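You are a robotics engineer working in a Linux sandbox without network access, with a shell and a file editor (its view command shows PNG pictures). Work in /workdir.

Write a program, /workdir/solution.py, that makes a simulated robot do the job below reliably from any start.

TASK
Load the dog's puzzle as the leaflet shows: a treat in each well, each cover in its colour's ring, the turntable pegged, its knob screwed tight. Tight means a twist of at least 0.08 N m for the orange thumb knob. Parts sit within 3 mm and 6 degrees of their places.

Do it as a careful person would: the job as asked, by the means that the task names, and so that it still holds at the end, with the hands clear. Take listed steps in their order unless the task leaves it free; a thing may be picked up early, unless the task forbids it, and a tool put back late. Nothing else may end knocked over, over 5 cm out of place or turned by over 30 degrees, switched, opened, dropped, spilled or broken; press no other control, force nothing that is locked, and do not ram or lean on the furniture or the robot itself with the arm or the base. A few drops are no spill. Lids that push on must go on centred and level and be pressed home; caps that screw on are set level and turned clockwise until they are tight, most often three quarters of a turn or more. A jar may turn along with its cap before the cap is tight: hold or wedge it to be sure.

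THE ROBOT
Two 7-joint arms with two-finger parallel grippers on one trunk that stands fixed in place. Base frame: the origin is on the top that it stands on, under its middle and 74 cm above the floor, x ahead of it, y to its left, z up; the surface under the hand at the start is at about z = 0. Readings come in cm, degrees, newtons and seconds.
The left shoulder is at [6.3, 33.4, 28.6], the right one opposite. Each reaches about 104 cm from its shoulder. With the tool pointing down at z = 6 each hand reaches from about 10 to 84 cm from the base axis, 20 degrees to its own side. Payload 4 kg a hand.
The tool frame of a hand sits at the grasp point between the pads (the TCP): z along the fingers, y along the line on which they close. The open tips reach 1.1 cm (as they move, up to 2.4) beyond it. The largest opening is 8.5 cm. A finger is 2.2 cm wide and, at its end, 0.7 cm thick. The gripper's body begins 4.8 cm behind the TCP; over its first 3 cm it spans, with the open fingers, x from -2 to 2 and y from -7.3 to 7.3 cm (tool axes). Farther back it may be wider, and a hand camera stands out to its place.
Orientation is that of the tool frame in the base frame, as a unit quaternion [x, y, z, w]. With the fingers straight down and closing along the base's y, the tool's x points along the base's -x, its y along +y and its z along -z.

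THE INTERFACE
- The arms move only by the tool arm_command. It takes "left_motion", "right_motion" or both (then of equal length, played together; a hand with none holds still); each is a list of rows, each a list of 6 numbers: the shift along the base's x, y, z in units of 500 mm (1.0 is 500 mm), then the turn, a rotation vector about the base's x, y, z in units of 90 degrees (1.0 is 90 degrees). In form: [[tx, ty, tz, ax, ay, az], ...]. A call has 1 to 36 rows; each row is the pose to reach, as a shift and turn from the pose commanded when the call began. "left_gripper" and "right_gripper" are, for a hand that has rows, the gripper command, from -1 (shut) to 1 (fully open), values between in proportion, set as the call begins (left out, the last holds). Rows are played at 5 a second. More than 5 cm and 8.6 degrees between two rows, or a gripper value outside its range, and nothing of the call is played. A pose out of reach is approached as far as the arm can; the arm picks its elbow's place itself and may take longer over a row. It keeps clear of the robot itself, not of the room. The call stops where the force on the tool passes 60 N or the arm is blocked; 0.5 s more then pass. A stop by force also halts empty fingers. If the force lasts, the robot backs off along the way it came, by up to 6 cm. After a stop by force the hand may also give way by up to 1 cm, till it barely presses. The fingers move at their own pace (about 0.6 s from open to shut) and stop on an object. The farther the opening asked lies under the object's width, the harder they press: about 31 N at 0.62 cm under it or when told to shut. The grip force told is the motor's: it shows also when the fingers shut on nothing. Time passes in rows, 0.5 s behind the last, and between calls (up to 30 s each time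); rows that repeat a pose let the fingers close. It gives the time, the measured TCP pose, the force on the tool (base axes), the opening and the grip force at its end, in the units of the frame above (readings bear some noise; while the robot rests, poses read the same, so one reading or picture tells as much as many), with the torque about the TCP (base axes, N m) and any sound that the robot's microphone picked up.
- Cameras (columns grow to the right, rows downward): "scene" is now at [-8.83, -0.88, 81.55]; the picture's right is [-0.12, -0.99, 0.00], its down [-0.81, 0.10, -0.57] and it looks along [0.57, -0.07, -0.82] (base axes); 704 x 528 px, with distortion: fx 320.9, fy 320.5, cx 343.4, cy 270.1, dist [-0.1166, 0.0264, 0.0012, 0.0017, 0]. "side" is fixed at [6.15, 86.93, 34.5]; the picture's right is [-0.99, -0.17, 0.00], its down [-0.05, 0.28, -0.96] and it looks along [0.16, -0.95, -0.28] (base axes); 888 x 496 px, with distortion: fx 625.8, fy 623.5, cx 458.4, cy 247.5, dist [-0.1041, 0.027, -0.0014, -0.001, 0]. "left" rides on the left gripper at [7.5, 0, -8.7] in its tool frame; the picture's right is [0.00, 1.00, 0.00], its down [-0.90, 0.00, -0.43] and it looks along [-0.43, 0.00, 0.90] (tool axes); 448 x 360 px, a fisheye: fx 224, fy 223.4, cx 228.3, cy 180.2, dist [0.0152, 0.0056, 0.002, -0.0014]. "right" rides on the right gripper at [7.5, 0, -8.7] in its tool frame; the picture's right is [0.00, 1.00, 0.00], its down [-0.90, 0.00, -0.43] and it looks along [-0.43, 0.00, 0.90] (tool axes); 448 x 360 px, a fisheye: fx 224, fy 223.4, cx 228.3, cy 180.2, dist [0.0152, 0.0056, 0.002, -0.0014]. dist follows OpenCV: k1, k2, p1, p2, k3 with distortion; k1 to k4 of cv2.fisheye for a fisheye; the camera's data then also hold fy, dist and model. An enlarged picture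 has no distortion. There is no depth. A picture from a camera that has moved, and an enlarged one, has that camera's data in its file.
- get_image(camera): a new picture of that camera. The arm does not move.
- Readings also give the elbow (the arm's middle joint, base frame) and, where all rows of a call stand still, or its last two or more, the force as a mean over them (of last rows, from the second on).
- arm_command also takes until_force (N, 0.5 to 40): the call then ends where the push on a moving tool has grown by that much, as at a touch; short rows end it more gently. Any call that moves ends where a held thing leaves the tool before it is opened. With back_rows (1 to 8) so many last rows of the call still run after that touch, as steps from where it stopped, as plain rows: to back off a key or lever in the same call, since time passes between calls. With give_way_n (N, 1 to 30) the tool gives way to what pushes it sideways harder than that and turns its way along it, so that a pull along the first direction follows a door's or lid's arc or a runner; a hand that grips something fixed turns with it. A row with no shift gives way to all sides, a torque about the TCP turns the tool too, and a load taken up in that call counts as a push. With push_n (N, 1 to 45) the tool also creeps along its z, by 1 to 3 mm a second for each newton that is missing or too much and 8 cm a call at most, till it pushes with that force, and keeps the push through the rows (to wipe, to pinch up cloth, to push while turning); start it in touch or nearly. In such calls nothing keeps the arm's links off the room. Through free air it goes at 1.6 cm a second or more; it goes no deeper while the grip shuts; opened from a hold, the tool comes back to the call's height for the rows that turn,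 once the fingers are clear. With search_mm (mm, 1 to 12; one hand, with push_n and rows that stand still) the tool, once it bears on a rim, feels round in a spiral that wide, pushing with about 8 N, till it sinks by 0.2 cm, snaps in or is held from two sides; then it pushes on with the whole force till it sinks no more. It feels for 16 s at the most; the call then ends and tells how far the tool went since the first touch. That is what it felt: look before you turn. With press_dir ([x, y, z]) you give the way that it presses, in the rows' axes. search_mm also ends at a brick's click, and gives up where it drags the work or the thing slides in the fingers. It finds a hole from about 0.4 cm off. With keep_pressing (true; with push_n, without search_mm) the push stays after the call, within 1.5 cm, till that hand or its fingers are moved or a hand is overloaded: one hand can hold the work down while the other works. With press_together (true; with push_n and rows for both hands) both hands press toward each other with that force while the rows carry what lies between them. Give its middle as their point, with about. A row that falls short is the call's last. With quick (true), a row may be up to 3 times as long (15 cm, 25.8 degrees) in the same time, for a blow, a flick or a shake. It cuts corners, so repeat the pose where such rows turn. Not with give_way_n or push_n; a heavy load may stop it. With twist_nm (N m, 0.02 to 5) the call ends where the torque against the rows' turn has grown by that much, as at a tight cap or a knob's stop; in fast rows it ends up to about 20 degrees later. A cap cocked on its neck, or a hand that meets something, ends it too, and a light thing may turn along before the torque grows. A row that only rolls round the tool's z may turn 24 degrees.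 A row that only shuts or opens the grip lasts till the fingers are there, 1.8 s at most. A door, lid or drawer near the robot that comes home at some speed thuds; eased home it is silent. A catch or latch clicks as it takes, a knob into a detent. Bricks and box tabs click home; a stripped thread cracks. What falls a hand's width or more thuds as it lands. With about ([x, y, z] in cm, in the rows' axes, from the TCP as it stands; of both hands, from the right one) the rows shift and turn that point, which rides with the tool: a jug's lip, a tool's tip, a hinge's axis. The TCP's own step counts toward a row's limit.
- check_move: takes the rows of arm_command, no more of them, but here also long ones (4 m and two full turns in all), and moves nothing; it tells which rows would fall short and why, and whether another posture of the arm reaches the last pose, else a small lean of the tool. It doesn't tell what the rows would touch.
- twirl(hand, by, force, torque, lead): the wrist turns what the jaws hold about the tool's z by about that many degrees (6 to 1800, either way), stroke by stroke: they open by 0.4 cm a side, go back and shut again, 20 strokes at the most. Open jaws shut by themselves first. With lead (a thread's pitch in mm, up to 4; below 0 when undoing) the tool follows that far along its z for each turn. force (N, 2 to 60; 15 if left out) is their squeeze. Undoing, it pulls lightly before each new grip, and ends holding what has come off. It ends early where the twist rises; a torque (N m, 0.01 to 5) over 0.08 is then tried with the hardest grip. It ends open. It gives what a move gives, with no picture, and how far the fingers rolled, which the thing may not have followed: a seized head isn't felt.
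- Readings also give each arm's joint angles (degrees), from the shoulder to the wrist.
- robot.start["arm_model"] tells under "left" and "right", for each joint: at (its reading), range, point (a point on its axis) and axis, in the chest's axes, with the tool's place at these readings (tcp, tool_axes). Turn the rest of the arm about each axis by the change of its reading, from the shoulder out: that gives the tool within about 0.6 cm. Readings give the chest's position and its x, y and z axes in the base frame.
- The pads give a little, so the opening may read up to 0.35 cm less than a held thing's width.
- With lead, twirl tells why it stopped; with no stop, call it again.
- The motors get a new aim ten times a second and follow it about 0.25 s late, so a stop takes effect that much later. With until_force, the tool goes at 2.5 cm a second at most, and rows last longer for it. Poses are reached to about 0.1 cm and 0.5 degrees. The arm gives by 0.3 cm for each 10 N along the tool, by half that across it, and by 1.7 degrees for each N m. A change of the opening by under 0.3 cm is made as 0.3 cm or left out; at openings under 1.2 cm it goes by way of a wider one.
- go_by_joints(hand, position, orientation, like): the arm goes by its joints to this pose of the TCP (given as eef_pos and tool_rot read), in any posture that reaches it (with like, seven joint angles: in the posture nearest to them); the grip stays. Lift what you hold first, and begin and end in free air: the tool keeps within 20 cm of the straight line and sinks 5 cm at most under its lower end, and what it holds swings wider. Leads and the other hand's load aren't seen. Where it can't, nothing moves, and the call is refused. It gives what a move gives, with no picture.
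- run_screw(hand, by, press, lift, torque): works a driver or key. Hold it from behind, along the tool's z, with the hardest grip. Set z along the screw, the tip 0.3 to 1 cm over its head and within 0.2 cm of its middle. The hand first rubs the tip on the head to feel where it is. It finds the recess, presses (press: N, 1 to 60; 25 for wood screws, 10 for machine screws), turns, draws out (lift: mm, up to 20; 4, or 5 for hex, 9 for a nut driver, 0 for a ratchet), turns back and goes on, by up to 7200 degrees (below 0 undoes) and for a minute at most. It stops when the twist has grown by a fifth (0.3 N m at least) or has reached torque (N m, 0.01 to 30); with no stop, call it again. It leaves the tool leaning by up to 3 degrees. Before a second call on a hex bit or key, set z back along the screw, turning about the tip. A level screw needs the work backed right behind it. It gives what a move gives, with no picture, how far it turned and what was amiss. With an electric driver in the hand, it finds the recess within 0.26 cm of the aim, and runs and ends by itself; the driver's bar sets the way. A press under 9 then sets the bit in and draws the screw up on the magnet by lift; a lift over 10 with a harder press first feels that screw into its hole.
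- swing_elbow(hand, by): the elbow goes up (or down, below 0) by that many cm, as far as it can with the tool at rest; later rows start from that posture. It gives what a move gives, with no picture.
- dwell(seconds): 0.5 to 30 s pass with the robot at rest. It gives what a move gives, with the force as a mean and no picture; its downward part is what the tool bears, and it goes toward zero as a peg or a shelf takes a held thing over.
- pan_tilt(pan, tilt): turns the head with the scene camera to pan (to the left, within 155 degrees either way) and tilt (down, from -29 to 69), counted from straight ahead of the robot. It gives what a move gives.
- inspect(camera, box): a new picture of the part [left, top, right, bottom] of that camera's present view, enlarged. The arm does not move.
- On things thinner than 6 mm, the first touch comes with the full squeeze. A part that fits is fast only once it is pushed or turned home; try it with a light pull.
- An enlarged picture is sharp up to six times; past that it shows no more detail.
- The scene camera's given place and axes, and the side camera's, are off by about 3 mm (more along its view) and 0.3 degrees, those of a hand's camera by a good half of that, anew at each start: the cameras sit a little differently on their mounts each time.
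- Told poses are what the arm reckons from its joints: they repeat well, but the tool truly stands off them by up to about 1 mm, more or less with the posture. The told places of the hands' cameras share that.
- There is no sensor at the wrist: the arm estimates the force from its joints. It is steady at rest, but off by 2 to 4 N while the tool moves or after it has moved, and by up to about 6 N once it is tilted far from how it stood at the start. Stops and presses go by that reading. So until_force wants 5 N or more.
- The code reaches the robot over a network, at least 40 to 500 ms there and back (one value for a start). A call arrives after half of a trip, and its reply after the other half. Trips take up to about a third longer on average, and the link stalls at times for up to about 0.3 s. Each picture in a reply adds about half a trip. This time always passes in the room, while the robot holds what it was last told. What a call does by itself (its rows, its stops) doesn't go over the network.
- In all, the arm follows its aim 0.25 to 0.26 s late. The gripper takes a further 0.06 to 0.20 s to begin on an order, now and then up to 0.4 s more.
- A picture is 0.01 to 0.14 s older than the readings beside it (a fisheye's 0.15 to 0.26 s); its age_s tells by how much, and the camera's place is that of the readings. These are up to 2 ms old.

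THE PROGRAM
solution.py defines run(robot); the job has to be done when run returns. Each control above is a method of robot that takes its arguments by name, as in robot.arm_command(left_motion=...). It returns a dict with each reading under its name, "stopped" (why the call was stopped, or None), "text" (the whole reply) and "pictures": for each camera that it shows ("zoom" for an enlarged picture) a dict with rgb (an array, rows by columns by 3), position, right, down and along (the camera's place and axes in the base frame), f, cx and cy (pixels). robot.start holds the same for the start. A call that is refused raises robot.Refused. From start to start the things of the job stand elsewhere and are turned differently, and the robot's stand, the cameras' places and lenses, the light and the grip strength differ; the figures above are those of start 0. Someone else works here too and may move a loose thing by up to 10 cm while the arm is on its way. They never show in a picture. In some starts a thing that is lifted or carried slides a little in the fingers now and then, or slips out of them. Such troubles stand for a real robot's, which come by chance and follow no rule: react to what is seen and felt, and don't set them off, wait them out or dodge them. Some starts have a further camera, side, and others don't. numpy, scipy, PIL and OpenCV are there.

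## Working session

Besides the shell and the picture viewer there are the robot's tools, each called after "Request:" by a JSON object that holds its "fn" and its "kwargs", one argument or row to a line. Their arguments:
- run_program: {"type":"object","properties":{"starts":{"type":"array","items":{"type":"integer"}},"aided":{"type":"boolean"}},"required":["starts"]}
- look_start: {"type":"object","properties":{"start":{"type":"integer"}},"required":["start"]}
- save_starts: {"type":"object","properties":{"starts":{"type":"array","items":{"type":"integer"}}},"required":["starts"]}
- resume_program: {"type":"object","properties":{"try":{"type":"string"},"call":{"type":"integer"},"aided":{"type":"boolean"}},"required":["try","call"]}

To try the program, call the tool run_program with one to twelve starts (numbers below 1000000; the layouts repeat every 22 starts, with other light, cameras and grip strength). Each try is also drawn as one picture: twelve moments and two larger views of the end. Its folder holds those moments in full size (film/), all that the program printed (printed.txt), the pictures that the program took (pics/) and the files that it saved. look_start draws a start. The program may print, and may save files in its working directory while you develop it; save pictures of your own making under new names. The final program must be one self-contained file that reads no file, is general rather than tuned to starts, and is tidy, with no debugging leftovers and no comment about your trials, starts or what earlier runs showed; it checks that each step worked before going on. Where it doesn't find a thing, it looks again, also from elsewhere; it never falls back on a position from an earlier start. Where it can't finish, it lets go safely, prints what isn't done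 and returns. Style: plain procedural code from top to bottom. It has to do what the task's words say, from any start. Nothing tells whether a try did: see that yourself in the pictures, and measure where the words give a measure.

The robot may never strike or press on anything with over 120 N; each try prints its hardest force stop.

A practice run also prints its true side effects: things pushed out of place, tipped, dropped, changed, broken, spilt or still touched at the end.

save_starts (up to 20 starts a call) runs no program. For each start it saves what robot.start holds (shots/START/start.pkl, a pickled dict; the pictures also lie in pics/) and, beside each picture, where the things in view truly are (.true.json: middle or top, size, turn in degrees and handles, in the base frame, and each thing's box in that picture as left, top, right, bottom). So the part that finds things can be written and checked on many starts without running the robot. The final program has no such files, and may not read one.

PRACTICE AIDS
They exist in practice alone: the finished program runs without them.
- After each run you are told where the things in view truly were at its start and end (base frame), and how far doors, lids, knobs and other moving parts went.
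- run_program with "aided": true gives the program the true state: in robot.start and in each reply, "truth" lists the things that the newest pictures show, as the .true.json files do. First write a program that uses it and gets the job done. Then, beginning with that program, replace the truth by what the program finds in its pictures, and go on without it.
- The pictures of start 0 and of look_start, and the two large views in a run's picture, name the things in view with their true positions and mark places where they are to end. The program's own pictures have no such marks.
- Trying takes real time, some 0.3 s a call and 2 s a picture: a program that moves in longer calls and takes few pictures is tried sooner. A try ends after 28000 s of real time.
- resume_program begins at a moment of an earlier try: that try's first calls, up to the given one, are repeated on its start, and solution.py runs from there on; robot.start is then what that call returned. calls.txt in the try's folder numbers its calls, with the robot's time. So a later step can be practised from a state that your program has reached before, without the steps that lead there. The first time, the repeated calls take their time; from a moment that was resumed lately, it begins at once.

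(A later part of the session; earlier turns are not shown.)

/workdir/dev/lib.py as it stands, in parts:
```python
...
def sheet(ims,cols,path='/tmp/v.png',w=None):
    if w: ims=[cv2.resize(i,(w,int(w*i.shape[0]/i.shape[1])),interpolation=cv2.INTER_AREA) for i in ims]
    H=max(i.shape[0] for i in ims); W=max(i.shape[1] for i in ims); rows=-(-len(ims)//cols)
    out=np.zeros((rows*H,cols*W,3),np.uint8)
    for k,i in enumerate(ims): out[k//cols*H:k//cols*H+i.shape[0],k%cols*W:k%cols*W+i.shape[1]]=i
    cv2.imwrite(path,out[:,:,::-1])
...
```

```bash
cd /workdir && cat src/3_plan.py src/4_move.py
```

```text
# ---------------------------------------------------------------- reach and room

SIDES = {"left": 1, "right": -1}
SHOULDER = np.array([6.0, 33.0, 28.58])
UPPER_ARM, FOREARM, WRIST = 42.1, 31.45, 30.95
TOOL = np.diag([1.0, -1.0, -1.0])   # the robot's tool axes in a hand's axes
CARRY_HEIGHT = 9.5                  # of a carried part's foot: above all that stands on the board


def hand_pose(hand):
    pose = pose_at(READINGS[hand + "_eef_pos"])
    pose[:3, :3] = Rotation.from_quat(READINGS[hand + "_tool_rot"]).as_matrix() @ TOOL
    return pose


def parking_pose(hand):
    return pose_at((32, 32 * SIDES[hand], 62), 0, -30)


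def joints_for(hand, poses):
    """The joint angles that reach each of the poses with the elbow straight up."""
    side = SIDES[hand]
    wrist = poses[:, :3, 3] + WRIST * poses[:, :3, 2] - SHOULDER * (1, side, 1)
    span = np.linalg.norm(wrist, axis=1)
    swing = np.arctan2(wrist[:, 1], wrist[:, 0])
    bend = np.arccos(np.clip((span ** 2 - UPPER_ARM ** 2 - FOREARM ** 2) / (2 * UPPER_ARM * FOREARM), -1, 1))
    dip = np.arccos(wrist[:, 2] / span) - np.arctan2(FOREARM * np.sin(bend), UPPER_ARM + FOREARM * np.cos(bend))
    forearm = Rotation.from_euler("ZY", np.c_[swing, dip + bend])
    twist, nod, roll = (forearm.inv() * Rotation.from_matrix(poses[:, :3, :3] @ TOOL)).as_euler("ZYZ").T
    return wrapped(np.degrees(np.c_[-side * swing, dip, 0 * dip, bend, side * twist, nod, side * roll + np.pi]))


def poses_for(hand, joints):
    """The hand's poses for rows of joint angles with the elbow straight up."""
    side = SIDES[hand]
    swing, dip, _, bend, twist, nod, roll = np.radians(joints).T
    upper = Rotation.from_euler("ZY", np.c_[-side * swing, dip])
    forearm = Rotation.from_euler("ZY", np.c_[-side * swing, dip + bend])
    tool = forearm * Rotation.from_euler("ZYZ", np.c_[side * twist, nod, side * roll + np.pi])
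    poses = np.tile(np.eye(4), (len(joints), 1, 1))
    poses[:, :3, :3] = tool.as_matrix() @ TOOL
    poses[:, :3, 3] = (SHOULDER * (1, side, 1) + upper.apply((0, 0, UPPER_ARM)) + forearm.apply((0, 0, FOREARM))
                       + tool.apply((0, 0, WRIST)))
    return poses


def finger_length(opening):
    return 2.4 - 1.3 * (opening / 8.5) ** 3


def hand_balls(opening):
    """Balls (x, y, z, radius) that fill the fingers, the gripper, its camera and the wrist."""
    half, tip = opening / 2, -finger_length(opening)
    balls = [(x, half + 0.35, tip + 0.35, 0.35) for x in (-0.75, 0.75)]
    balls += [(x, half + 0.7, tip + 1.2, 0.65) for x in (-0.45, 0.45)]
    balls += [(0, half + 0.7, tip + 3, 1.2), (0, half + 1.3, tip + 5, 1.7), (0, half / 2 + 3.6, 4.8, 2.0),
              (0, 4.2, 7.2, 2.4), (7.2, 1.0, 10.2, 2.6), (-3.8, 1.2, 11.0, 2.8), (4.2, 4.2, 15.5, 3.0)]
    balls += [(x, -y, z, radius) for x, y, z, radius in balls]
    return np.array(balls + [(0, 0, z, 4.8) for z in (10.5, 15, 20, 25, 31)])


def middle(name, pose):
    return carried(pose, (0, 0, THINGS[name][2] / 2))


def number_loose(name):
    return (5 if name == "treat" else 1) - sum(placed == name for placed, _ in PLACED)


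def pillars(besides):
    """Upright cylinders (x, y, radius, top) round the robot's columns and the parts, but for the part at besides."""
    board = FIXTURES["board"]
    result = [(6, 33, 6.5, 70), (6, -33, 6.5, 70), (0, 0, 7.5, 17), (-2, 0, 5, 90), (*board[:2, 3], 0.7, 6.5)]
    things = [(name, pose) for name in LOOSE for pose in LOOSE[name][:number_loose(name)]]
    for name, pose in things + [(name, board @ pose) for name, pose in PLACED]:
        _, width, height = THINGS[name]
        x, y, z = middle(name, pose)
        if pose is besides:
            continue
        if name == "turntable":
            result += [(x, y, width / 2, pose[2, 3] + 0.55), (x, y, 1.9, z + height / 2)]
        elif lean(pose) > 45:
            result.append((x, y, np.hypot(width, height) / 2, z + width / 2))
        else:
            result.append((x, y, width * (0.7 if name == "treat" else 0.5), z + height / 2))
    return result


def beyond(*gaps):
    """The distance to a body from the distances to its faces, which stand square to each other."""
    return np.sqrt(sum(np.maximum(gap, 0) ** 2 for gap in gaps)) + np.minimum(np.max(gaps, axis=0), 0)


def leaflet_gap(points):
    if "leaflet" not in FIXTURES:
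        return np.full(points.shape[:-1], np.inf)
    x, y, z = np.moveaxis(carried(np.linalg.inv(FIXTURES["leaflet"]), points), -1, 0)
    return beyond(np.max([0.485 * z - 0.875 * x, z - 26.5, x - 19.5], axis=0), np.abs(y) - 21)


def room_at(points, besides=None):
    """How far points are from the walls, the leaflet, the board, the robot's columns and the parts."""
    x0, x1, y0, y1 = BOARD_OUTLINE
    x, y, z = np.moveaxis(carried(np.linalg.inv(FIXTURES["board"]), points), -1, 0)
    room = np.minimum(beyond(np.maximum(x0 - x, x - x1), np.maximum(y0 - y, y - y1), z), leaflet_gap(points))
    x, y, z = np.moveaxis(carried(np.linalg.inv(FIXTURES["corner"]), points), -1, 0)
    room = np.minimum(room, np.minimum(-x, y))
    for x, y, radius, top in pillars(besides):
        aside = np.hypot(points[..., 0] - x, points[..., 1] - y) - radius
        room = np.minimum(room, beyond(aside, points[..., 2] - top))
    return room


def crowding(poses, balls, besides=None):
    """A cost for each pose that grows as the balls come near to things; infinite where they would touch."""
    points = np.einsum("nij,bj->nbi", poses[:, :3, :3], balls[:, :3]) + poses[:, None, :3, 3]
    ease = (np.minimum(room_at(points, besides), points[..., 2]) - balls[:, 3]) / (0.15 + 0.7 * balls[:, 3])
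    return np.where(ease.min(1) > 0.2, (np.maximum(1.3 - ease, 0) ** 2).sum(1), np.inf)


def strain(hand, poses):
    """A cost for each pose that grows toward the joints' limits; infinite where they are too near."""
    low, high = np.array([[-130, -50, -9, 15, -100, 8, -163], [130, 100, 9, 143, 100, 113, 163]])
    joints = joints_for(hand, poses)
    spare = np.minimum(joints - low, high - joints)
    cost = (np.maximum(1 - spare / (20, 10, 1, 10, 40, 10, 60), 0) ** 2).sum(1)
    return np.where(spare.min(1) > 0, 2 * cost, np.inf)


def effort(hand, poses, opening, lift, besides=None):
    """The cost of going straight down by lift to each of the poses."""
    cost = strain(hand, poses) + strain(hand, raised(poses, lift)) + np.arccos(poses[:, 2, 2].clip(-1, 1)) * 4
    able = np.isfinite(cost)
    for height in (0, lift / 2, lift):
        cost[able] += crowding(raised(poses[able], height), hand_balls(opening), besides)
    return cost


def grip_poses(name, pose):
    """The hand poses in which a part can be gripped."""
    if lean(pose) > 45:
        along = np.degrees(np.arctan2(pose[1, 2], pose[0, 2]))
        angles = [(along + turn, sign * tilt) for turn, sign in ((0, 1), (180, -1)) for tilt in range(0, 61, 10)]
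    else:
        yaws = heading(pose) + np.arange(0, 360, 90) if name == "treat" else np.arange(0, 360, 15)
        angles = [(yaw, tilt) for yaw in yaws for tilt in range(-40, 41, 8)]
    bite = carried(pose, (0, 0, BITES[name][0]))
    return np.array([pose_at(bite + (0, 0, 0.7 * abs(np.sin(np.radians(tilt)))), yaw, tilt) @ pose_at((0, 0, 1.6))
                     for yaw, tilt in angles])


def viewing_poses(name, places):
    """Where the hand looks at the board before it sets a part down; the turntable must not hide it."""
    back = places[:, :3, 0] * (1, 1, 0)
    views = places.copy()
    views[:, :3, 3] -= back / np.linalg.norm(back, axis=1, keepdims=True) * (9 if name == "turntable" else 0)
    return views


def placings(hand, name, held, goal, besides=None):
    """For each pose of a part in the hand: the hand poses that bring it to the goal, and their costs."""
    on_board = goal[2, 3] > 0.5
    spins = [0] if name == "turntable" and on_board else range(0, 360, 15)
    goals = np.array([goal @ pose_at((0, 0, 0), spin) for spin in spins])
    places = (goals[None] @ np.linalg.inv(held)[:, None]).reshape(-1, 4, 4)
    lift = CARRY_HEIGHT - goal[2, 3]
    if name == "treat":
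        places[:, 2, 3] = np.maximum(places[:, 2, 3], BOARD_TOP * on_board + 0.25 + finger_drop(places))
    cost = effort(hand, places, BITES[name][1] + 0.8, lift, besides)
    if name == "turntable":
        cost += effort(hand, raised(viewing_poses(name, places), lift), BITES[name][1], 0, besides) / 3
    if name == "knob" and on_board:
        roll = joints_for(hand, places)[:, 6] * SIDES[hand]
        cost += np.where(places[:, 2, 2] > 0.9, ((roll + 80) / 40) ** 2, np.inf) + 1e3 * (1 - places[:, 2, 2])
    return places.reshape(len(held), -1, 4, 4), cost.reshape(len(held), -1)


def finger_drop(poses):
    """How far the shut fingers reach below the TCP."""
    return 2.4 * poses[..., 2, 2] + 1.1 * np.abs(poses[..., 2, 0])


def plan_move(name, pose, goal):
    """The cheapest way to take a part to a goal: (cost, hand, grip pose)."""
    best = (np.inf, None, None)
    grips = grip_poses(name, pose)
    for hand in SIDES:
        cost = effort(hand, grips, BITES[name][1] + 1.6, CARRY_HEIGHT - pose[2, 3], pose)
        able = np.argsort(cost)[:min(np.isfinite(cost).sum(), 120)]
        if len(able):
            places, further = placings(hand, name, np.linalg.inv(grips[able]) @ pose, goal, pose)
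            rolls = joints_for(hand, places.reshape(-1, 4, 4))[:, 6].reshape(further.shape)
            further += np.abs(rolls - joints_for(hand, grips[able])[:, 6:]) / 200
            total = cost[able] + further.min(1) + 0.5 * is_parked(hand)
            total += np.abs(joints_for(hand, grips[able])[:, 6] - READINGS[hand + "_joint angles"][6]) / 200
            if total.min() < best[0]:
                best = (total.min(), hand, grips[able[total.argmin()]])
    return best


def is_parked(hand):
    return np.linalg.norm(hand_pose(hand)[:3, 3] - parking_pose(hand)[:3, 3]) < 3


def plan_relay(name, pose, goal):
    """A free spot on the table from which a part can be taken on to its goal: (cost, spot)."""
    spots = grid((32, 0), 30, 3, 1.0).reshape(-1, 3)
    spots = spots[room_at(spots, pose) > THINGS[name][1] / 2 + 3]
    ease = np.minimum(room_at(spots, pose), 9) - np.hypot(spots[:, 0] - 36, spots[:, 1]) / 5
    best = (np.inf, None)
    for x, y, _ in spots[np.argsort(-ease)[:24:4]]:
        spot = pose_at((x, y, 0), heading(pose))
        cost = plan_move(name, pose, spot)[0] + plan_move(name, spot, goal)[0]
        if cost < best[0]:
            best = (cost, spot)
    return best


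def plan_way(hand, goal, balls):
    """Poses to pass by the joints on the way to a goal: as low as is clear of everything."""
    ends = joints_for(hand, np.array([hand_pose(hand), goal]))
    best = (np.inf, [])
    for rise in (0, 6, 12, 20, 30):
        above = ends + rise * np.array([0, -1, 0, 0, 0, 1, 0]) * (ends[:, 1:2] > 0)
        joints = np.vstack([np.linspace(a, b, 30) for a, b in ((ends[0], above[0]), above, (above[1], ends[1]))])
        poses = poses_for(hand, joints)
        points = np.einsum("nij,bj->nbi", poses[:, :3, :3], balls[:, :3]) + poses[:, None, :3, 3]
        room = (room_at(points) - balls[:, 3]).min(1)
        lack = max(min(2.0, room[0] - 0.3, room[-1] - 0.3) - room.min(), 0) + rise / 100
        if lack < best[0]:
            best = (lack, list(poses_for(hand, above)) if rise else [])
    return best[1] + [goal]


# ---------------------------------------------------------------- moving

def noted(reply):
    """Keep a call's readings. Gives the reason for which it was stopped, if it was."""
    READINGS.update(reply)
    return reply["stopped"]


def opening_of(hand):
    return READINGS[hand + "_gripper_width"]


def glide(robot, hand, goal, step=3.0, **options):
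    """Move a hand to a pose along a straight line, by step cm a row."""
    now = hand_pose(hand)
    shift = goal[:3, 3] - now[:3, 3]
    turn = Rotation.from_matrix(goal[:3, :3] @ now[:3, :3].T).as_rotvec(degrees=True)
    count = int(np.clip(np.ceil(max(np.linalg.norm(shift) / step, np.linalg.norm(turn) / 6)), 1, 36))
    rows = np.outer(np.arange(1, count + 1) / count, np.r_[shift / 50, turn / 90])
    return noted(robot.arm_command(**{hand + "_motion": rows.tolist()}, **options))


def settle(robot, hand, goal, point):
    """Correct the hand till a point that rides with it is where the goal pose puts it."""
    for _ in range(5):
        miss = carried(goal, point) - carried(hand_pose(hand), point)
        if np.hypot(*miss[:2]) < 0.035 and abs(miss[2]) < 0.1:
            return
        glide(robot, hand, goal, 1.0)


def set_opening(robot, hand, width):
    rows = {hand + "_motion": [[0.0] * 6] * 2, hand + "_gripper": float(np.clip(width / 4.25 - 1, -1, 1))}
    noted(robot.arm_command(**rows))


def rise(robot, hand, height):
    """Go straight up till the TCP is at this height at least."""
    now = hand_pose(hand)
    if now[2, 3] < height - 0.3:
        glide(robot, hand, raised(now, height - now[2, 3]), 1.5)


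def swing(robot, hand, goal):
    """Go to a pose by the joints, with the elbow up."""
    quaternion = Rotation.from_matrix(goal[:3, :3] @ TOOL).as_quat()
    return noted(robot.go_by_joints(hand=hand, position=goal[:3, 3].tolist(), orientation=quaternion.tolist(),
                                    like=joints_for(hand, goal[None])[0].tolist()))


def travel(robot, hand, goal, load=np.zeros((0, 4))):
    """Take a hand through free air to a pose, with the other one parked. Tells whether it got there."""
    for other in SIDES:
        if other != hand and not is_parked(other):
            travel(robot, other, parking_pose(other))
    if np.abs(hand_pose(hand) - goal)[:3].max() < 0.1:
        return True
    for stop in plan_way(hand, goal, np.vstack([hand_balls(opening_of(hand)), load])):
        start, end = joints_for(hand, np.array([hand_pose(hand), stop]))
        for pose in poses_for(hand, np.linspace(start, end, 2 + int(abs(end[0] - start[0]) / 55))[1:]):
            if swing(robot, hand, pose):
                return False
    return True


def park_at_first(robot):
    """Bring both arms from wherever they start to their parking poses, high beside the table."""
    for hand in SIDES:
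        rise(robot, hand, 38)
    for hand in sorted(SIDES, key=lambda hand: -SIDES[hand] * hand_pose(hand)[1, 3]):
        swing(robot, hand, parking_pose(hand))


def park(robot):
    for hand in SIDES:
        if not is_parked(hand):
            rise(robot, hand, CARRY_HEIGHT + 3)
            travel(robot, hand, parking_pose(hand))
```

```bash
cd /workdir && cat src/5_find.py src/6_job.py
```

```text
# ---------------------------------------------------------------- finding things

PATTERNS = {
    "board": [(["teal"], [(oblong(-10.9, 24.7, -10.8, 10.8), -1), (oblong(*BOARD_OUTLINE), 1)]),
              (["red", "yellow", "green"], [(circle(3.1, 0, ring), 0.6) for ring in RINGS])],
    "turntable": [(["pale"], [(circle(9.5), -1), (circle(7.5), 1), (circle(1.65, 0, (4.5, 0)), -3),
                              (circle(0.75, 0, PEG_HOLE), -3)]),
                  (["teal"], [(circle(1.2, 0, paw), 2) for paw in ((-4.5, 0), (2.25, 3.9))])],
    "leaflet": [(["pale"], [(oblong(-4, 6, -26, 26), -1), (oblong(0, 6, -21, 21), 1)])],
}
LEVEL_SPREAD = np.array([1.0, 1.0, 0, 0, 0, 5.0])
WHOLE_TABLE = ((32, 0), 80)


def look(robot, camera):
    """A picture taken at rest."""
    noted(robot.dwell(seconds=0.5))
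    raw = robot.get_image(camera=camera)["pictures"][camera]
    if camera not in GAINS:
        GAINS[camera] = colour_gain(raw)
    return {**prepared(raw, GAINS[camera], MOUNTS.get(camera, np.zeros(6))), "camera": camera}


def enlarged(robot, picture, point, radius):
    """The part of a picture's view round a point, enlarged; the picture itself if the point is out of view."""
    camera, size = picture["camera"], np.array(picture["rgb"].shape[1::-1])
    half = np.clip(radius * picture["f"] / np.linalg.norm(point - picture["pose"][:3, 3]), 36, size[1] / 2 - 1)
    centre = project(picture, point)
    if (centre < 0).any() or (centre > size).any():
        return picture
    centre = np.clip(centre, half, size - 1 - half)
    raw = robot.inspect(camera=camera, box=[int(edge) for edge in (*(centre - half), *(centre + half))])
    return prepared(raw["pictures"]["zoom"], GAINS[camera], MOUNTS.get(camera, np.zeros(6)))


def on_board(point):
    x0, x1, y0, y1 = BOARD_OUTLINE
    x, y, _ = carried(np.linalg.inv(FIXTURES["board"]), point)
    return x0 < x < x1 and y0 < y < y1


def on_table(point):
    x, y, _ = carried(np.linalg.inv(FIXTURES["corner"]), point)
    return 3 < -x < FIXTURES["table"][0] and 3 < y < FIXTURES["table"][1]


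def placed_pose(name):
    """The pose of a part that is in place, or None."""
    return next((FIXTURES["board"] @ pose for placed, pose in PLACED if placed == name), None)


def support(view, name, point):
    """The height of what a part rests on at a point: the table, the tray, the board or the turntable."""
    turntable = placed_pose("turntable")
    if turntable is not None and np.hypot(*(point - turntable[:3, 3])[:2]) < 7.5:
        return BOARD_TOP + 0.55
    if on_board(point):
        return BOARD_TOP
    if name == "treat" and np.nanmean(colour_map(view, "pale", circle(2.2, 0.4, point)[None])) > 0.4:
        return 0.4
    return 0.0


def candidates(view, name, centre, half, step):
    """Rough upright poses at which a view shows a thing within half (cm) of a centre, the likeliest first."""
    colour, width, height = THINGS[name]
    eye = view[0]["pose"][:3, 3]
    if name == "turntable":
        score, pose = match(view, PATTERNS[name], grid(centre, half, max(step, 0.25), 0.55), range(0, 360, 10))
        found = [(0, pose[:3, 3], heading(pose))] if score > 0.45 else []
    else:
        usual = 0.8 * width ** 2 + 0.5 * width * height
        found = [(abs(np.log(area / usual)), point, 0.0)
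                 for point, area, _ in patches(view, colour, grid(centre, half, step, height / 2), 0.42 * width)
                 if 0.35 < area / usual < 2.6]
    poses = []
    for _, point, yaw in sorted(found, key=lambda entry: entry[0]):
        if on_table(point) and leaflet_gap(np.linspace(eye, point, 100)).min() > 0.5:
            upper = point + (eye - point) * BOARD_TOP / (eye[2] - point[2])
            floor = support(view, name, upper if on_board(upper) else point)
            x, y, _ = point + (eye - point) * floor / (eye[2] - point[2])
            poses.append(pose_at((x, y, floor), yaw))
    return sorted((pose for pose in poses if is_free(name, pose)), key=lambda pose: name == "treat" and pose[2, 3] != 0.4)


def is_free(name, pose):
    """Whether what shows at a pose can be a loose thing, not a treat in its well or a piece of something else."""
    if name == "stand":
        return pose[2, 3] == 0 and room_at(middle(name, pose), None) > -0.5
    if name != "treat":
        return True
    wells = carried(FIXTURES["board"], [(x, y, 0) for x, y in PLAIN_WELLS + RINGS])
    others = [(middle(other, seen), THINGS[other][1] / 2 + 0.8) for other in ("peg", "knob", *COVERS)
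              for seen in LOOSE.get(other, [])[:1]]
    return all(np.hypot(*(place - pose[:3, 3])[:2]) > radius + 0.6 for place, radius in [(w, 1.3) for w in wells] + others)


def find_table(views):
    """Find the wooden table, which has walls behind it and to its right."""
    points = grid((32, 0), 95, 0.5, 0)
    wood = np.max([np.nan_to_num(colour_map(view, "wood", points)) for view in views], axis=0) > 0.5
    _, labels, stats, _ = cv2.connectedComponentsWithStats(
        cv2.morphologyEx(wood.astype(np.uint8), cv2.MORPH_OPEN, disc(3, 0.5)))
    top = points[labels == 1 + stats[1:, cv2.CC_STAT_AREA].argmax()]
    turned = pose_at((0, 0, 0), wrapped(cv2.minAreaRect(top[:, :2].astype(np.float32))[2], 90))
    low, high = np.percentile(carried(np.linalg.inv(turned), top), (0.2, 99.8), axis=0)
    FIXTURES["corner"] = turned @ pose_at((high[0], low[1], 0))
    FIXTURES["table"] = (high - low)[:2]


def find_board(views, centre, half):
    """Search views for the board. Tells whether it was found."""
    points = grid(centre, half, 0.4, BOARD_TOP)
    for view in views:
        _, pose = match(view, PATTERNS["board"], points, range(0, 360, 5))
        pose, share, _ = fit(view, "board", pose, LEVEL_SPREAD, 2.0)
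        if share > 0.25:
            FIXTURES["board"] = pose
            return True
    return False


def find_fixtures(views):
    find_table(views)
    score, pose = match(views[0], PATTERNS["leaflet"], grid((50, 0), 45, 0.5, 0), range(-40, 41, 2))
    if score > 0.4:
        FIXTURES["leaflet"] = fit(views[0][:1], "leaflet", pose, LEVEL_SPREAD, 2.0)[0]


def note_loose(views, names):
    """Add the things that views of the table show to those that are known."""
    for name in names:
        known = LOOSE.setdefault(name, [])
        for view in views:
            if len(known) < number_loose(name):
                known += [pose for pose in candidates(view, name, *WHOLE_TABLE, 0.2 if name != "turntable" else 0.4)
                          if all(np.hypot(*(pose - other)[:2, 3]) > 3 for other in known)]


def survey(robot):
    """Look over the table with the arms parked, and note where everything is."""
    noted(robot.pan_tilt(pan=0, tilt=64))
    scene = look(robot, "scene")
    views = [[scene] + [enlarged(robot, scene, np.array([32.0, y, 0]), 30) for y in (27, -27)]]
    views += [[look(robot, hand)] for hand in SIDES]
    if "corner" not in FIXTURES:
        find_fixtures(views)
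    if not find_board(views, (30, 0), 55) and "board" not in FIXTURES:
        raise RuntimeError("the board was not found")
    LOOSE.clear()
    note_loose(views, ["turntable", "peg", "knob", *COVERS, "stand", "treat"])


def search(robot, name):
    """Look for a part all over the table: with the arms parked, then with the hands' cameras from nearer by."""
    park(robot)
    survey(robot)
    for hand, side in SIDES.items():
        for x, y, yaw, tilt in ((38, 8, 100, 0), (40, 38, 0, -10), (22, 5, 170, 15), (20, 42, 100, 35)):
            lookout = pose_at((x, side * y, 34), side * yaw, tilt)
            if not LOOSE[name] and np.isfinite(effort(hand, lookout[None], 8.5, 0)[0]):
                set_opening(robot, hand, 8.5)
                travel(robot, hand, lookout)
                note_loose([[look(robot, hand)]], [name])
    if not LOOSE[name]:
        raise RuntimeError(f"the {name} was not found")


def resting_pose(pictures, name, guess):
    """How a part rests near a rough upright pose: upright, on its side or askew. None if nothing fits."""
    _, width, height = THINGS[name]
    turns = name in ("treat", "turntable")
    fits = [fit(pictures, name, guess @ pose_at((0, 0, 0), yaw), [1, 1, 0, 0, 0, 20 * turns], 1.0)
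            for yaw in ((0, 30, -30) if name == "treat" else (0,))]
    if max(share for _, share, _ in fits) < 0.7 and not turns:
        fits += [fit(pictures, name, pose_at(guess[:3, 3] + (0, 0, width / 2), yaw, 90) @ pose_at((0, 0, -height / 2)),
                     [1, 1, 0, 0, 0, 20], 1.0) for yaw in range(0, 360, 30)]
    pose, share, _ = max(fits, key=lambda result: result[1])
    if share < 0.6:
        pose, share, _ = fit(pictures, name, pose, [1, 1, 1, 8, 8, 8 * turns], 1.0)
        bite = carried(pose, (0, 0, BITES[name][0]))
        pose = pose_at(bite, heading(pose), 90 * round(lean(pose) / 90)) @ pose_at((0, 0, -BITES[name][0]))
    return pose if share > 0.45 else None


def sight(robot, hand, name, near):
    """Measure the pose of the part nearest to a pose, with a hand's camera. None if it isn't there."""
    wide = look(robot, hand)
    found = candidates([wide], name, middle(name, near), 18, 0.15)
    if not found:
        return None
    guess = min(found, key=lambda pose: np.linalg.norm(middle(name, pose) - middle(name, near)))
    if name == "treat":
        fresh = [pose for pose in found if pose is not guess and pose[2, 3] == 0.4]
        LOOSE[name] = fresh + [old for old in LOOSE[name]
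                               if all(np.hypot(*(pose - old)[:2, 3]) > 2.5 for pose in fresh + [guess])]
    close = enlarged(robot, wide, middle(name, guess), 0.6 * max(THINGS[name][1:]) + 1)
    return resting_pose([close], name, guess)


def measure_board(pictures):
    """Measure the board's pose with a hand's pictures. Tells whether that worked."""
    pose, share, _ = fit(pictures, "board", FIXTURES["board"], LEVEL_SPREAD, 1.0)
    if share < 0.2:
        return find_board([pictures], pose[:3, 3], 25)
    FIXTURES["board"] = pose
    return True


def calibrate(robot, hand):
    """Find how a hand's camera sits on its mount, from three sides of one place over the board."""
    set_opening(robot, hand, 8.5)
    for _ in range(3):
        centre = carried(FIXTURES["board"], (6.9, 0, 12))
        spots = grid(centre, 15, 1.5, centre[2]).reshape(-1, 3)
        away = np.degrees(np.arctan2(spots[:, 1] - SIDES[hand] * SHOULDER[1], spots[:, 0] - SHOULDER[0]))
        poses = np.array([[pose_at(spot, yaw + turn * SIDES[hand]) for spot, yaw in zip(spots, away)]
                          for turn in (-100, 0, 100)])
        cost = sum(effort(hand, row, 8.5, 0) for row in poses) + np.linalg.norm(spots - centre, axis=1)
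        pictures = [look(robot, hand) for pose in poses[:, cost.argmin()] if travel(robot, hand, pose)]
        _, share, mount = fit(pictures, "board", FIXTURES["board"], LEVEL_SPREAD, 1.6, np.full(6, 0.2))
        if share > 0.4 and len(pictures) == 3:
            MOUNTS[hand] = mount
            return
        park(robot)
        survey(robot)
    raise RuntimeError(f"the {hand} hand's camera could not be set against the board")


# ---------------------------------------------------------------- the job

# The height of a part's foot over the board's top where it may first touch, and where it is home.
HEIGHTS = {"treat": (0.0, -2.2), "turntable": (3.25, 0.0), "peg": (0.55, -1.85), "knob": (3.25, 3.0),
           **dict.fromkeys(COVERS, (0.0, -0.7))}
KNOB_TIGHT = 2.2    # the height of the knob's foot when it is screwed down
KNOB_TWIST = 0.15   # N m: well over the 0.08 that counts as tight


def holds(hand, name):
    return abs(opening_of(hand) - BITES[name][1]) < 0.45


def forget(name, pose):
    LOOSE[name] = [other for other in LOOSE[name] if other is not pose]


def pick(robot, hand, name, pose, grip):
    """Look at a part from above and from close by, grip it and lift it. Gives its pose in the hand, or None."""
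    set_opening(robot, hand, BITES[name][1] + 1.6)
    top = middle(name, pose)[2] + max(THINGS[name][2] / 2, THINGS[name][1] / 2 * (lean(pose) > 45))
    lift = CARRY_HEIGHT - pose[2, 3]
    if not travel(robot, hand, raised(grip, lift)):
        return None
    for height in (top + 1.2 + finger_drop(grip) - grip[2, 3], 0):
        seen = sight(robot, hand, name, pose)
        forget(name, pose)
        if seen is None:
            return None
        turn = heading(seen) - heading(pose)
        if lean(seen) < 45 and name != "turntable":
            seen = seen @ pose_at((0, 0, 0), (wrapped(turn, 90) if name == "treat" else 0) - turn)
        LOOSE[name].insert(0, seen)
        if np.linalg.norm(seen[:3, 3] - pose[:3, 3]) > 1.5 or np.abs(seen[:3, :3] - pose[:3, :3]).max() > 0.2:
            return None
        pose, grip = seen, seen @ np.linalg.inv(pose) @ grip
        if height:
            glide(robot, hand, raised(grip, height), 2.0)
    settle(robot, hand, raised(grip, hand_pose(hand)[2, 3] - grip[2, 3]), (0, 0, -1.6))
    if glide(robot, hand, grip, 0.5, until_force=8):
        return None
    settle(robot, hand, grip, (0, 0, -1.6))
    set_opening(robot, hand, 0)
    if not holds(hand, name):
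        return None
    held = np.linalg.inv(hand_pose(hand)) @ pose
    held[1, 3] = 0
    forget(name, pose)
    rise(robot, hand, grip[2, 3] + lift)
    return held


def measure_held(robot, hand, wide, name, held):
    """A held part's pose in the hand, measured anew, since it may have slid."""
    frame = hand_pose(hand)
    picture = wide if name == "turntable" else enlarged(robot, wide, middle(name, frame @ held),
                                                        0.55 * max(THINGS[name][1:]) + 0.6)
    pictures = [{**picture, "pose": np.linalg.inv(frame) @ picture["pose"]}]
    spin = 2.0 * (name == "turntable")
    pose, share, _ = fit(pictures, name, held, [0.3, 0.3, 0, *np.abs(held[:3, 2]) * (0, 0, spin)], 0.8)
    return pose if share > 0.3 else held


def aim(pictures, name, seat):
    """Where a part is to go. The peg goes between the turntable's hole and the board's, if these differ."""
    goal = FIXTURES["board"] @ seat
    if name == "peg":
        turntable, share, _ = fit(pictures, "turntable", placed_pose("turntable"), LEVEL_SPREAD, 0.8)
        if share > 0.3:
            goal[:2, 3] += 0.65 * (carried(turntable, (*PEG_HOLE, 0)) - goal[:3, 3])[:2]
    return goal


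def lower(robot, hand, name, held, place, entry):
    """Lower a held part into its place till it bears, feeling for the way in if need be. Tells whether it is in."""
    glide(robot, hand, raised(place, hand_pose(hand)[2, 3] - place[2, 3]))
    glide(robot, hand, raised(place, entry + 0.8), 1.5)
    settle(robot, hand, raised(place, entry + 0.8), held[:3, 3])
    if not holds(hand, name):
        return False
    if name == "treat":
        return not glide(robot, hand, place, 0.2, until_force=6)
    glide(robot, hand, raised(place, -0.4), 0.15, until_force=6)
    if hand_pose(hand)[2, 3] > place[2, 3] + 0.35 and holds(hand, name):
        noted(robot.arm_command(**{hand + "_motion": [[0.0] * 6] * 3}, push_n=8, search_mm=4, press_dir=[0, 0, -1]))
    return hand_pose(hand)[2, 3] < place[2, 3] + 0.35 and holds(hand, name)


def put(robot, hand, name, held, seat, spot=None):
    """Carry a held part to its seat on the board, or to a spot on the table. Tells whether it got there."""
    radius = max(THINGS[name][1] / 2 - 1, 0.1)
    for _ in range(5):
        goal = FIXTURES["board"] @ seat if spot is None else spot
        places, cost = (array[0] for array in placings(hand, name, held[None], goal))
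        cost += np.abs(joints_for(hand, places)[:, 6] - READINGS[hand + "_joint angles"][6]) / 200
        if not holds(hand, name) or not np.isfinite(cost.min()):
            return False
        place, lift = places[cost.argmin()], CARRY_HEIGHT - goal[2, 3]
        load = np.c_[carried(held, circle(radius, 1, count=12)), np.ones(12)]
        view = viewing_poses(name, place[None])[0]
        view[2, 3] += CARRY_HEIGHT - (place @ held)[2, 3]
        if not travel(robot, hand, view, load):
            continue
        wide = look(robot, hand)
        measured = measure_held(robot, hand, wide, name, held)
        aimed = goal
        if spot is None:
            pictures = [wide, enlarged(robot, wide, goal[:3, 3] * (1, 1, 0) + (0, 0, BOARD_TOP), 7)]
            if not measure_board(pictures):
                raise RuntimeError("the board is out of sight")
            aimed = aim(pictures, name, seat)
        place = aimed @ np.linalg.inv(goal) @ place @ held @ np.linalg.inv(measured)
        held = measured
        if np.linalg.norm(aimed[:3, 3] - goal[:3, 3]) > 1.5 or not holds(hand, name):
            continue
        entry = 0 if spot is not None or name == "treat" else HEIGHTS[name][0] - HEIGHTS[name][1]
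        if lower(robot, hand, name, held, place, entry):
            return True
        rise(robot, hand, view[2, 3])
    return False


def let_go(robot, hand, clear):
    """Open the fingers a little and draw the hand straight up."""
    set_opening(robot, hand, opening_of(hand) + clear)
    rise(robot, hand, max(hand_pose(hand)[2, 3] + 5, CARRY_HEIGHT + 3))


def screw(robot, hand):
    """Turn the knob clockwise till its twist has risen to the torque wanted. Tells whether it did."""
    for _ in range(8):
        stopped = noted(robot.twirl(hand=hand, by=1800, force=15, torque=KNOB_TWIST, lead=1.25))
        if stopped:
            return "twist" in stopped
    return False


def seated_pose(robot, hand, name, seat):
    """A part's pose on the board if a hand's camera shows it in its place, else None."""
    wide = look(robot, hand)
    measure_board([wide])
    goal = FIXTURES["board"] @ seat
    if name == "knob":
        goal[2, 3] = BOARD_TOP + KNOB_TIGHT
    close = enlarged(robot, wide, middle(name, goal), 0.6 * max(THINGS[name][1:]) + 1.5)
    if name == "treat":
        found = patches([close], "brown", grid(goal[:2, 3], 1.7, 0.05, 2.5), 0.5)
        return seat if any(area > 1 and np.hypot(*(point - goal[:3, 3])[:2]) < 0.9 for point, area, _ in found) else None
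    spin = 5.0 * (name == "turntable")
    pose, share, _ = fit([close], name, goal, [0.3, 0.3, 0, 0, 0, spin], 0.2 if name in COVERS else 0.8)
    off = np.linalg.inv(goal) @ pose
    if share > 0.5 and np.linalg.norm(off[:3, 3]) < 0.22 and abs(heading(off)) < 1.8:
        return np.linalg.inv(FIXTURES["board"]) @ pose
    return None


def install(robot, name, where):
    """Bring a part to its place on the board and check that it sits there, trying again as needed."""
    seat = pose_at((*where, HEIGHTS[name][1]))
    for _ in range(14):
        if not LOOSE[name]:
            search(robot, name)
        pose, goal, spot = LOOSE[name][0], FIXTURES["board"] @ seat, None
        cost, hand, grip = plan_move(name, pose, goal)
        if cost > 25:
            relay_cost, relay = plan_relay(name, pose, goal)
            if relay_cost < cost:
                spot = relay
                cost, hand, grip = plan_move(name, pose, spot)
        if hand is None:
            forget(name, pose)
            continue
        if hand not in MOUNTS:
            calibrate(robot, hand)
        held = pick(robot, hand, name, pose, grip)
        if held is None:
            let_go(robot, hand, 0 if opening_of(hand) > BITES[name][1] + 1 else 1.6)
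            continue
        arrived = put(robot, hand, name, held, seat, spot)
        if holds(hand, name) and not arrived:
            raise RuntimeError(f"the {name} would not go in")
        last = hand_pose(hand) @ held
        tight = name != "knob" or (arrived and spot is None and screw(robot, hand))
        let_go(robot, hand, 0.8 if arrived else 6)
        found = seated_pose(robot, hand, name, seat) if tight and spot is None else None
        if found is not None:
            PLACED.append((name, found))
            return
        seen = sight(robot, hand, name, last)
        if seen is not None:
            LOOSE[name].insert(0, seen)
    raise RuntimeError(f"the {name} could not be brought to its place")


def ring_places(robot):
    """Which ring has which cover's colour."""
    scene = look(robot, "scene")
    view = [scene, enlarged(robot, scene, carried(FIXTURES["board"], (15, 0, 0)), 14)]
    rings = np.array([carried(FIXTURES["board"], circle(2.8, 0, ring)) for ring in RINGS])
    shares = [np.nansum(colour_map(view, THINGS[cover][0], rings), axis=1) for cover in COVERS]
    return {cover: RINGS[index] for cover, index in zip(COVERS, linear_sum_assignment(shares, maximize=True)[1])}


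def run(robot):
    for store in (READINGS, GAINS, MOUNTS, FIXTURES, LOOSE, PLACED):
        store.clear()
    READINGS.update(robot.start)
    steps = [("treat", well) for well in PLAIN_WELLS + RINGS]
    steps += [("turntable", (0, 0)), ("peg", PEG_HOLE), ("knob", (0, 0))]
    try:
        park_at_first(robot)
        survey(robot)
        steps += ring_places(robot).items()
        for name, where in steps:
            install(robot, name, where)
        print("Done: the puzzle is loaded.")
    except (RuntimeError, robot.Refused) as trouble:
        print(f"Stopped: {trouble}. Not done: {', '.join(name for name, _ in steps[len(PLACED):])}.")
    park(robot)
```

```bash
cd /workdir && cat dev/hook.py dev/build.sh dev/lib.py dev/replay.py
```

```text
# ================= DEV HOOK =================
import pickle as _pk, time as _tm, traceback as _tb
_LOG=[None]; _REC=[]; _N=[0]; _TRUTH=[None]
def _fmt(v):
    if isinstance(v,np.ndarray) and v.shape==(4,4): return '<%.2f %.2f %.2f y%.1f l%.1f>'%(*v[:3,3],heading(v),lean(v))
    if isinstance(v,np.ndarray): return str(np.round(v,2).tolist()) if v.size<9 else 'arr'
    if isinstance(v,(float,np.floating)): return '%.2f'%v
    if isinstance(v,(list,tuple)): return '['+' '.join(_fmt(x) for x in v[:8])+']'
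    if isinstance(v,dict): return 'pic'
    if isinstance(v,_Proxy): return ''
    return str(v)
def _log(*a):
    _LOG[0].write('%3d %6.1f '%(_N[0],READINGS.get('time',0))+' '.join(_fmt(x) for x in a)+'\n'); _LOG[0].flush()
class _Proxy:
    def __init__(s,r): s._r=r; s.start=r.start; s.Refused=r.Refused
    def __getattr__(s,n):
        def f(**k):
            try: r=getattr(s._r,n)(**k)
            except s.Refused as e:
                _REC.append((n,k,str(e))); _log('!! REFUSED',n,str(e)[:300]); raise
            _N[0]+=1
            q=dict(r); q['pictures']={c:{a:b for a,b in p.items() if a!='rgb'} for c,p in r.get('pictures',{}).items()}; _REC.append((n,k,q))
            if r.get('truth'): _TRUTH[0]=r['truth']
            h=k.get('hand') or ('left' if 'left_motion' in k else 'right')
            if n in('arm_command','go_by_joints','twirl'):
                odd=[x for x in r if 'reach' in x]
                extra={a:b for a,b in k.items() if a in('until_force','search_mm',h+'_gripper')}
                _log('      .',n[:3],h[0],str(extra) if extra else '',r[h+'_eef_pos'],'w',r[h+'_gripper_width'],'F',r[h+'_wrist_force'],str([round(a) for a in r[h+'_joint angles']]),('STOP '+r['stopped'][:110]) if r['stopped'] else '',str(odd) if odd else '',
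                     str([l for l in r['text'].split('\n') if not l.startswith(('left_','right_','time','chest','head','left joints','right joints'))]) if n=='twirl' or 'search_mm' in k or 'sound' in r['text'] else '')
            return r
        return f
_TN={'red cover':'red puzzle cover','yellow cover':'yellow puzzle cover','green cover':'green puzzle cover','turntable':'puzzle turntable','peg':'locking peg','knob':'orange thumb knob','treat':'dog treat','board':'puzzle board'}
def _true(name,pose):
    T=[t for t in _TRUTH[0] or [] if t['name']==_TN.get(name)]
    if not T or pose is None: return ''
    m=carried(pose,(6.9,0,0)) if name=='board' else middle(name,pose); t=min(T,key=lambda t:np.linalg.norm(m-t['centre']))
    return 'ERR %s yaw %.1f tilt %s'%(_fmt(m-t['centre']),wrapped(heading(pose)-t['yaw'],90 if name=='treat' else 360),t['tilt'])
def _wrap(n,pre=False,post=None):
    f=globals()[n]
    def g(*a,**k):
        if pre: _log('>>',n,*a)
        r=f(*a,**k)
        if post: post(a,r)
        return r
    globals()[n]=g
_wrap('install',True); _wrap('search',True); _wrap('plan_relay',True,lambda a,r:_log('relay',r))
_wrap('survey',False,lambda a,r:[_log('survey',n,v) for n,v in list(FIXTURES.items())+list(LOOSE.items())])
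_wrap('calibrate',False,lambda a,r:_log('mount',a[1],MOUNTS[a[1]]))
_wrap('pick',True,lambda a,r:_log('picked',r)); _wrap('put',False,lambda a,r:_log('put',r)); _wrap('lower',True,lambda a,r:_log('lowered',r,'dz',hand_pose(a[1])[2,3]-a[4][2,3],'dxy',(hand_pose(a[1])@a[3]-a[4]@a[3])[:2,3]))
_wrap('sight',False,lambda a,r:_log('sight',a[2],r,_true(a[2],r)))
_wrap('fit',False,lambda a,r:_log('   fit',a[1],len(a[0]),r[0],'share',r[1]))
_wrap('measure_held',False,lambda a,r:_log('held',a[3],a[4],'->',r,_true(a[3],hand_pose(a[1])@r)))
_wrap('measure_board',False,lambda a,r:_log('board',r,FIXTURES['board'],_true('board',FIXTURES['board'])))
_wrap('seated_pose',False,lambda a,r:_log('SEATED' if r is not None else '!! NOT SEATED',a[2],r,_true(a[2],FIXTURES['board']@a[3])))
_run=run
def run(robot,log=None):
    _LOG[0]=log or open('log.txt','w'); t=_tm.time()
    try: _run(_Proxy(robot))
    except Exception:
        _log(_tb.format_exc()); print(_tb.format_exc()[-600:])
    finally:
        if not log:
            s=dict(robot.start); s['pictures']={}; _pk.dump((s,_REC),open('rec.pkl','wb'))
        print('sim',READINGS.get('time'),'real',round(_tm.time()-t),'calls',_N[0])
#!/bin/bash
cd /workdir; cat src/[0-9]_*.py > solution.py; [ "$1" = clean ] || cat dev/hook.py >> solution.py; [ -n "$2" ] && cat $2 >> solution.py; python3 -m pyflakes solution.py 2>/dev/null; python3 -c "import ast;ast.parse(open('/workdir/solution.py').read())"; wc -l solution.py
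import glob,pickle,sys,numpy as np,cv2
src=''.join(open(f).read() for f in sorted(glob.glob('/workdir/src/[0-9]_*.py')))
exec(compile(src,'main','exec'))
np.set_printoptions(precision=2,suppress=True,linewidth=200)
def overlay(pic,name,pose,scale=1.0,im=None,col=(255,0,255)):
    if im is None: im=cv2.resize(pic['rgb'],None,fx=scale,fy=scale,interpolation=cv2.INTER_CUBIC).copy()
    pts,_,_=outline_points([(carried(pose,b),s) for b,s in SHAPES[name]],pic['pose'][:3,3])
    for u in project(pic,pts):
        if u[0]>-1000: cv2.circle(im,tuple(int(v) for v in ((u+.5)*scale-.5)*8),8,col,-1,cv2.LINE_AA,3)
    return im
def sheet(ims,cols,path='/tmp/v.png',w=None):
    if w: ims=[cv2.resize(i,(w,int(w*i.shape[0]/i.shape[1])),interpolation=cv2.INTER_AREA) for i in ims]
    H=max(i.shape[0] for i in ims); W=max(i.shape[1] for i in ims); rows=-(-len(ims)//cols)
    out=np.zeros((rows*H,cols*W,3),np.uint8)
    for k,i in enumerate(ims): out[k//cols*H:k//cols*H+i.shape[0],k%cols*W:k%cols*W+i.shape[1]]=i
    cv2.imwrite(path,out[:,:,::-1])
def board_truth(t):
    a=np.radians(t['yaw']); return pose_at([t['centre'][0]-6.9*np.cos(a),t['centre'][1]-6.9*np.sin(a),3.2],t['yaw'])
exec(open('/workdir/dev/lib.py').read())
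exec(open('/workdir/dev/hook.py').read())
import io,os,re
class Diverged(BaseException): pass
class Fake:
    class Refused(Exception): pass
    def __init__(s,d,stop=None):
        s.start,s.rec=pickle.load(open(d+'/rec.pkl','rb')); s.i=0; s.stop=stop
        s.files=[f for f in sorted(glob.glob(d+'/pics/*.png'),key=lambda f:int(os.path.basename(f).split('_')[0])) if not os.path.basename(f).startswith('000_')]; s.k=0
    def __getattr__(s,n):
        def f(**k):
            if s.i>=len(s.rec) or s.rec[s.i][0]!=n or s.i==s.stop: raise Diverged(s.i,n)
            r=s.rec[s.i][2]; s.i+=1
            if isinstance(r,str): raise s.Refused(r)
            r=dict(r); r['pictures']={c:dict(p) for c,p in r['pictures'].items()}
            for c,p in r['pictures'].items():
                assert s.files[s.k].endswith(c+'.png'),(s.files[s.k],c); p['rgb']=cv2.imread(s.files[s.k])[:,:,::-1].copy(); p['file']=s.files[s.k]; s.k+=1
            return r
        return f
def replay(d,stop=None):
    out=io.StringIO(); _N[0]=0; _REC.clear()
    try: run(Fake(d,stop),out)
    except Diverged as e: print('diverged',e)
```

```bash
cd /workdir && ls runs | head -80; ls runs/006_start0/pics | head -40; ls runs/010_start0 runs/010_start0/film; cat runs/010_start0/printed.txt | tail -20; nproc; free -g
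```

```text
003_start19
004_start19
005_start19
006_start0
008_start20
009_start12
009_start16
009_start2
009_start3
010_start0
010_start18
010_start3
000_left.json
000_left.png
000_right.json
000_right.png
000_scene.json
000_scene.png
000_side.json
000_side.png
001_zoom.json
001_zoom.png
002_zoom.json
002_zoom.png
003_zoom.json
003_zoom.png
004_zoom.json
004_zoom.png
005_zoom.json
005_zoom.png
006_zoom.json
006_zoom.png
007_zoom.json
007_zoom.png
008_zoom.json
008_zoom.png
015_left.json
015_left.png
016_zoom.json
016_zoom.png
017_left.json
017_left.png
018_zoom.json
018_zoom.png
022_left.json
022_left.png
023_zoom.json
023_zoom.png
024_left.json
024_left.png
025_zoom.json
025_zoom.png
runs/010_start0:
calls.txt
film
film.png
log.txt
pics
printed.txt
rec.pkl
solution.py

runs/010_start0/film:
00_0s.png
01_27s.png
02_49s.png
03_84s.png
04_108s.png
05_138s.png
06_175s.png
07_217s.png
08_268s.png
09_354s.png
10_572s.png
11_679s.png
Done: the puzzle is loaded.
sim 679.3 real 985 calls 405
2
               total        used        free      shared  buff/cache   available
Mem:               3           0           3           0           0           3
Swap:              0           0           0
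```

View /workdir/start0/pics/000_scene.png

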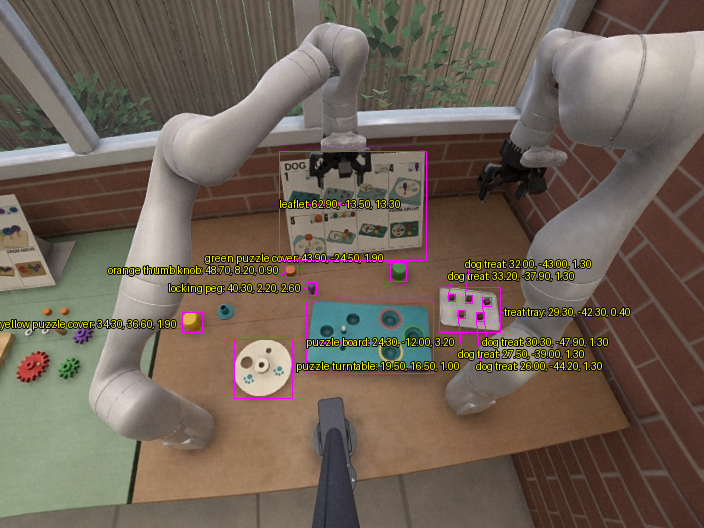

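```bash
cd /workdir && python3 - <<'E'
exec(open('dev/lib.py').read())
ims=[cv2.imread(f'runs/006_start0/pics/00{i}_zoom.png')[:,:,::-1] for i in range(1,9)]
print([i.shape for i in ims])
sheet(ims,3,'/tmp/v.png',w=620)
E
```

```text
[(498, 888, 3), (498, 888, 3), (498, 888, 3), (498, 888, 3), (498, 888, 3), (498, 888, 3), (498, 888, 3), (498, 888, 3)]
```

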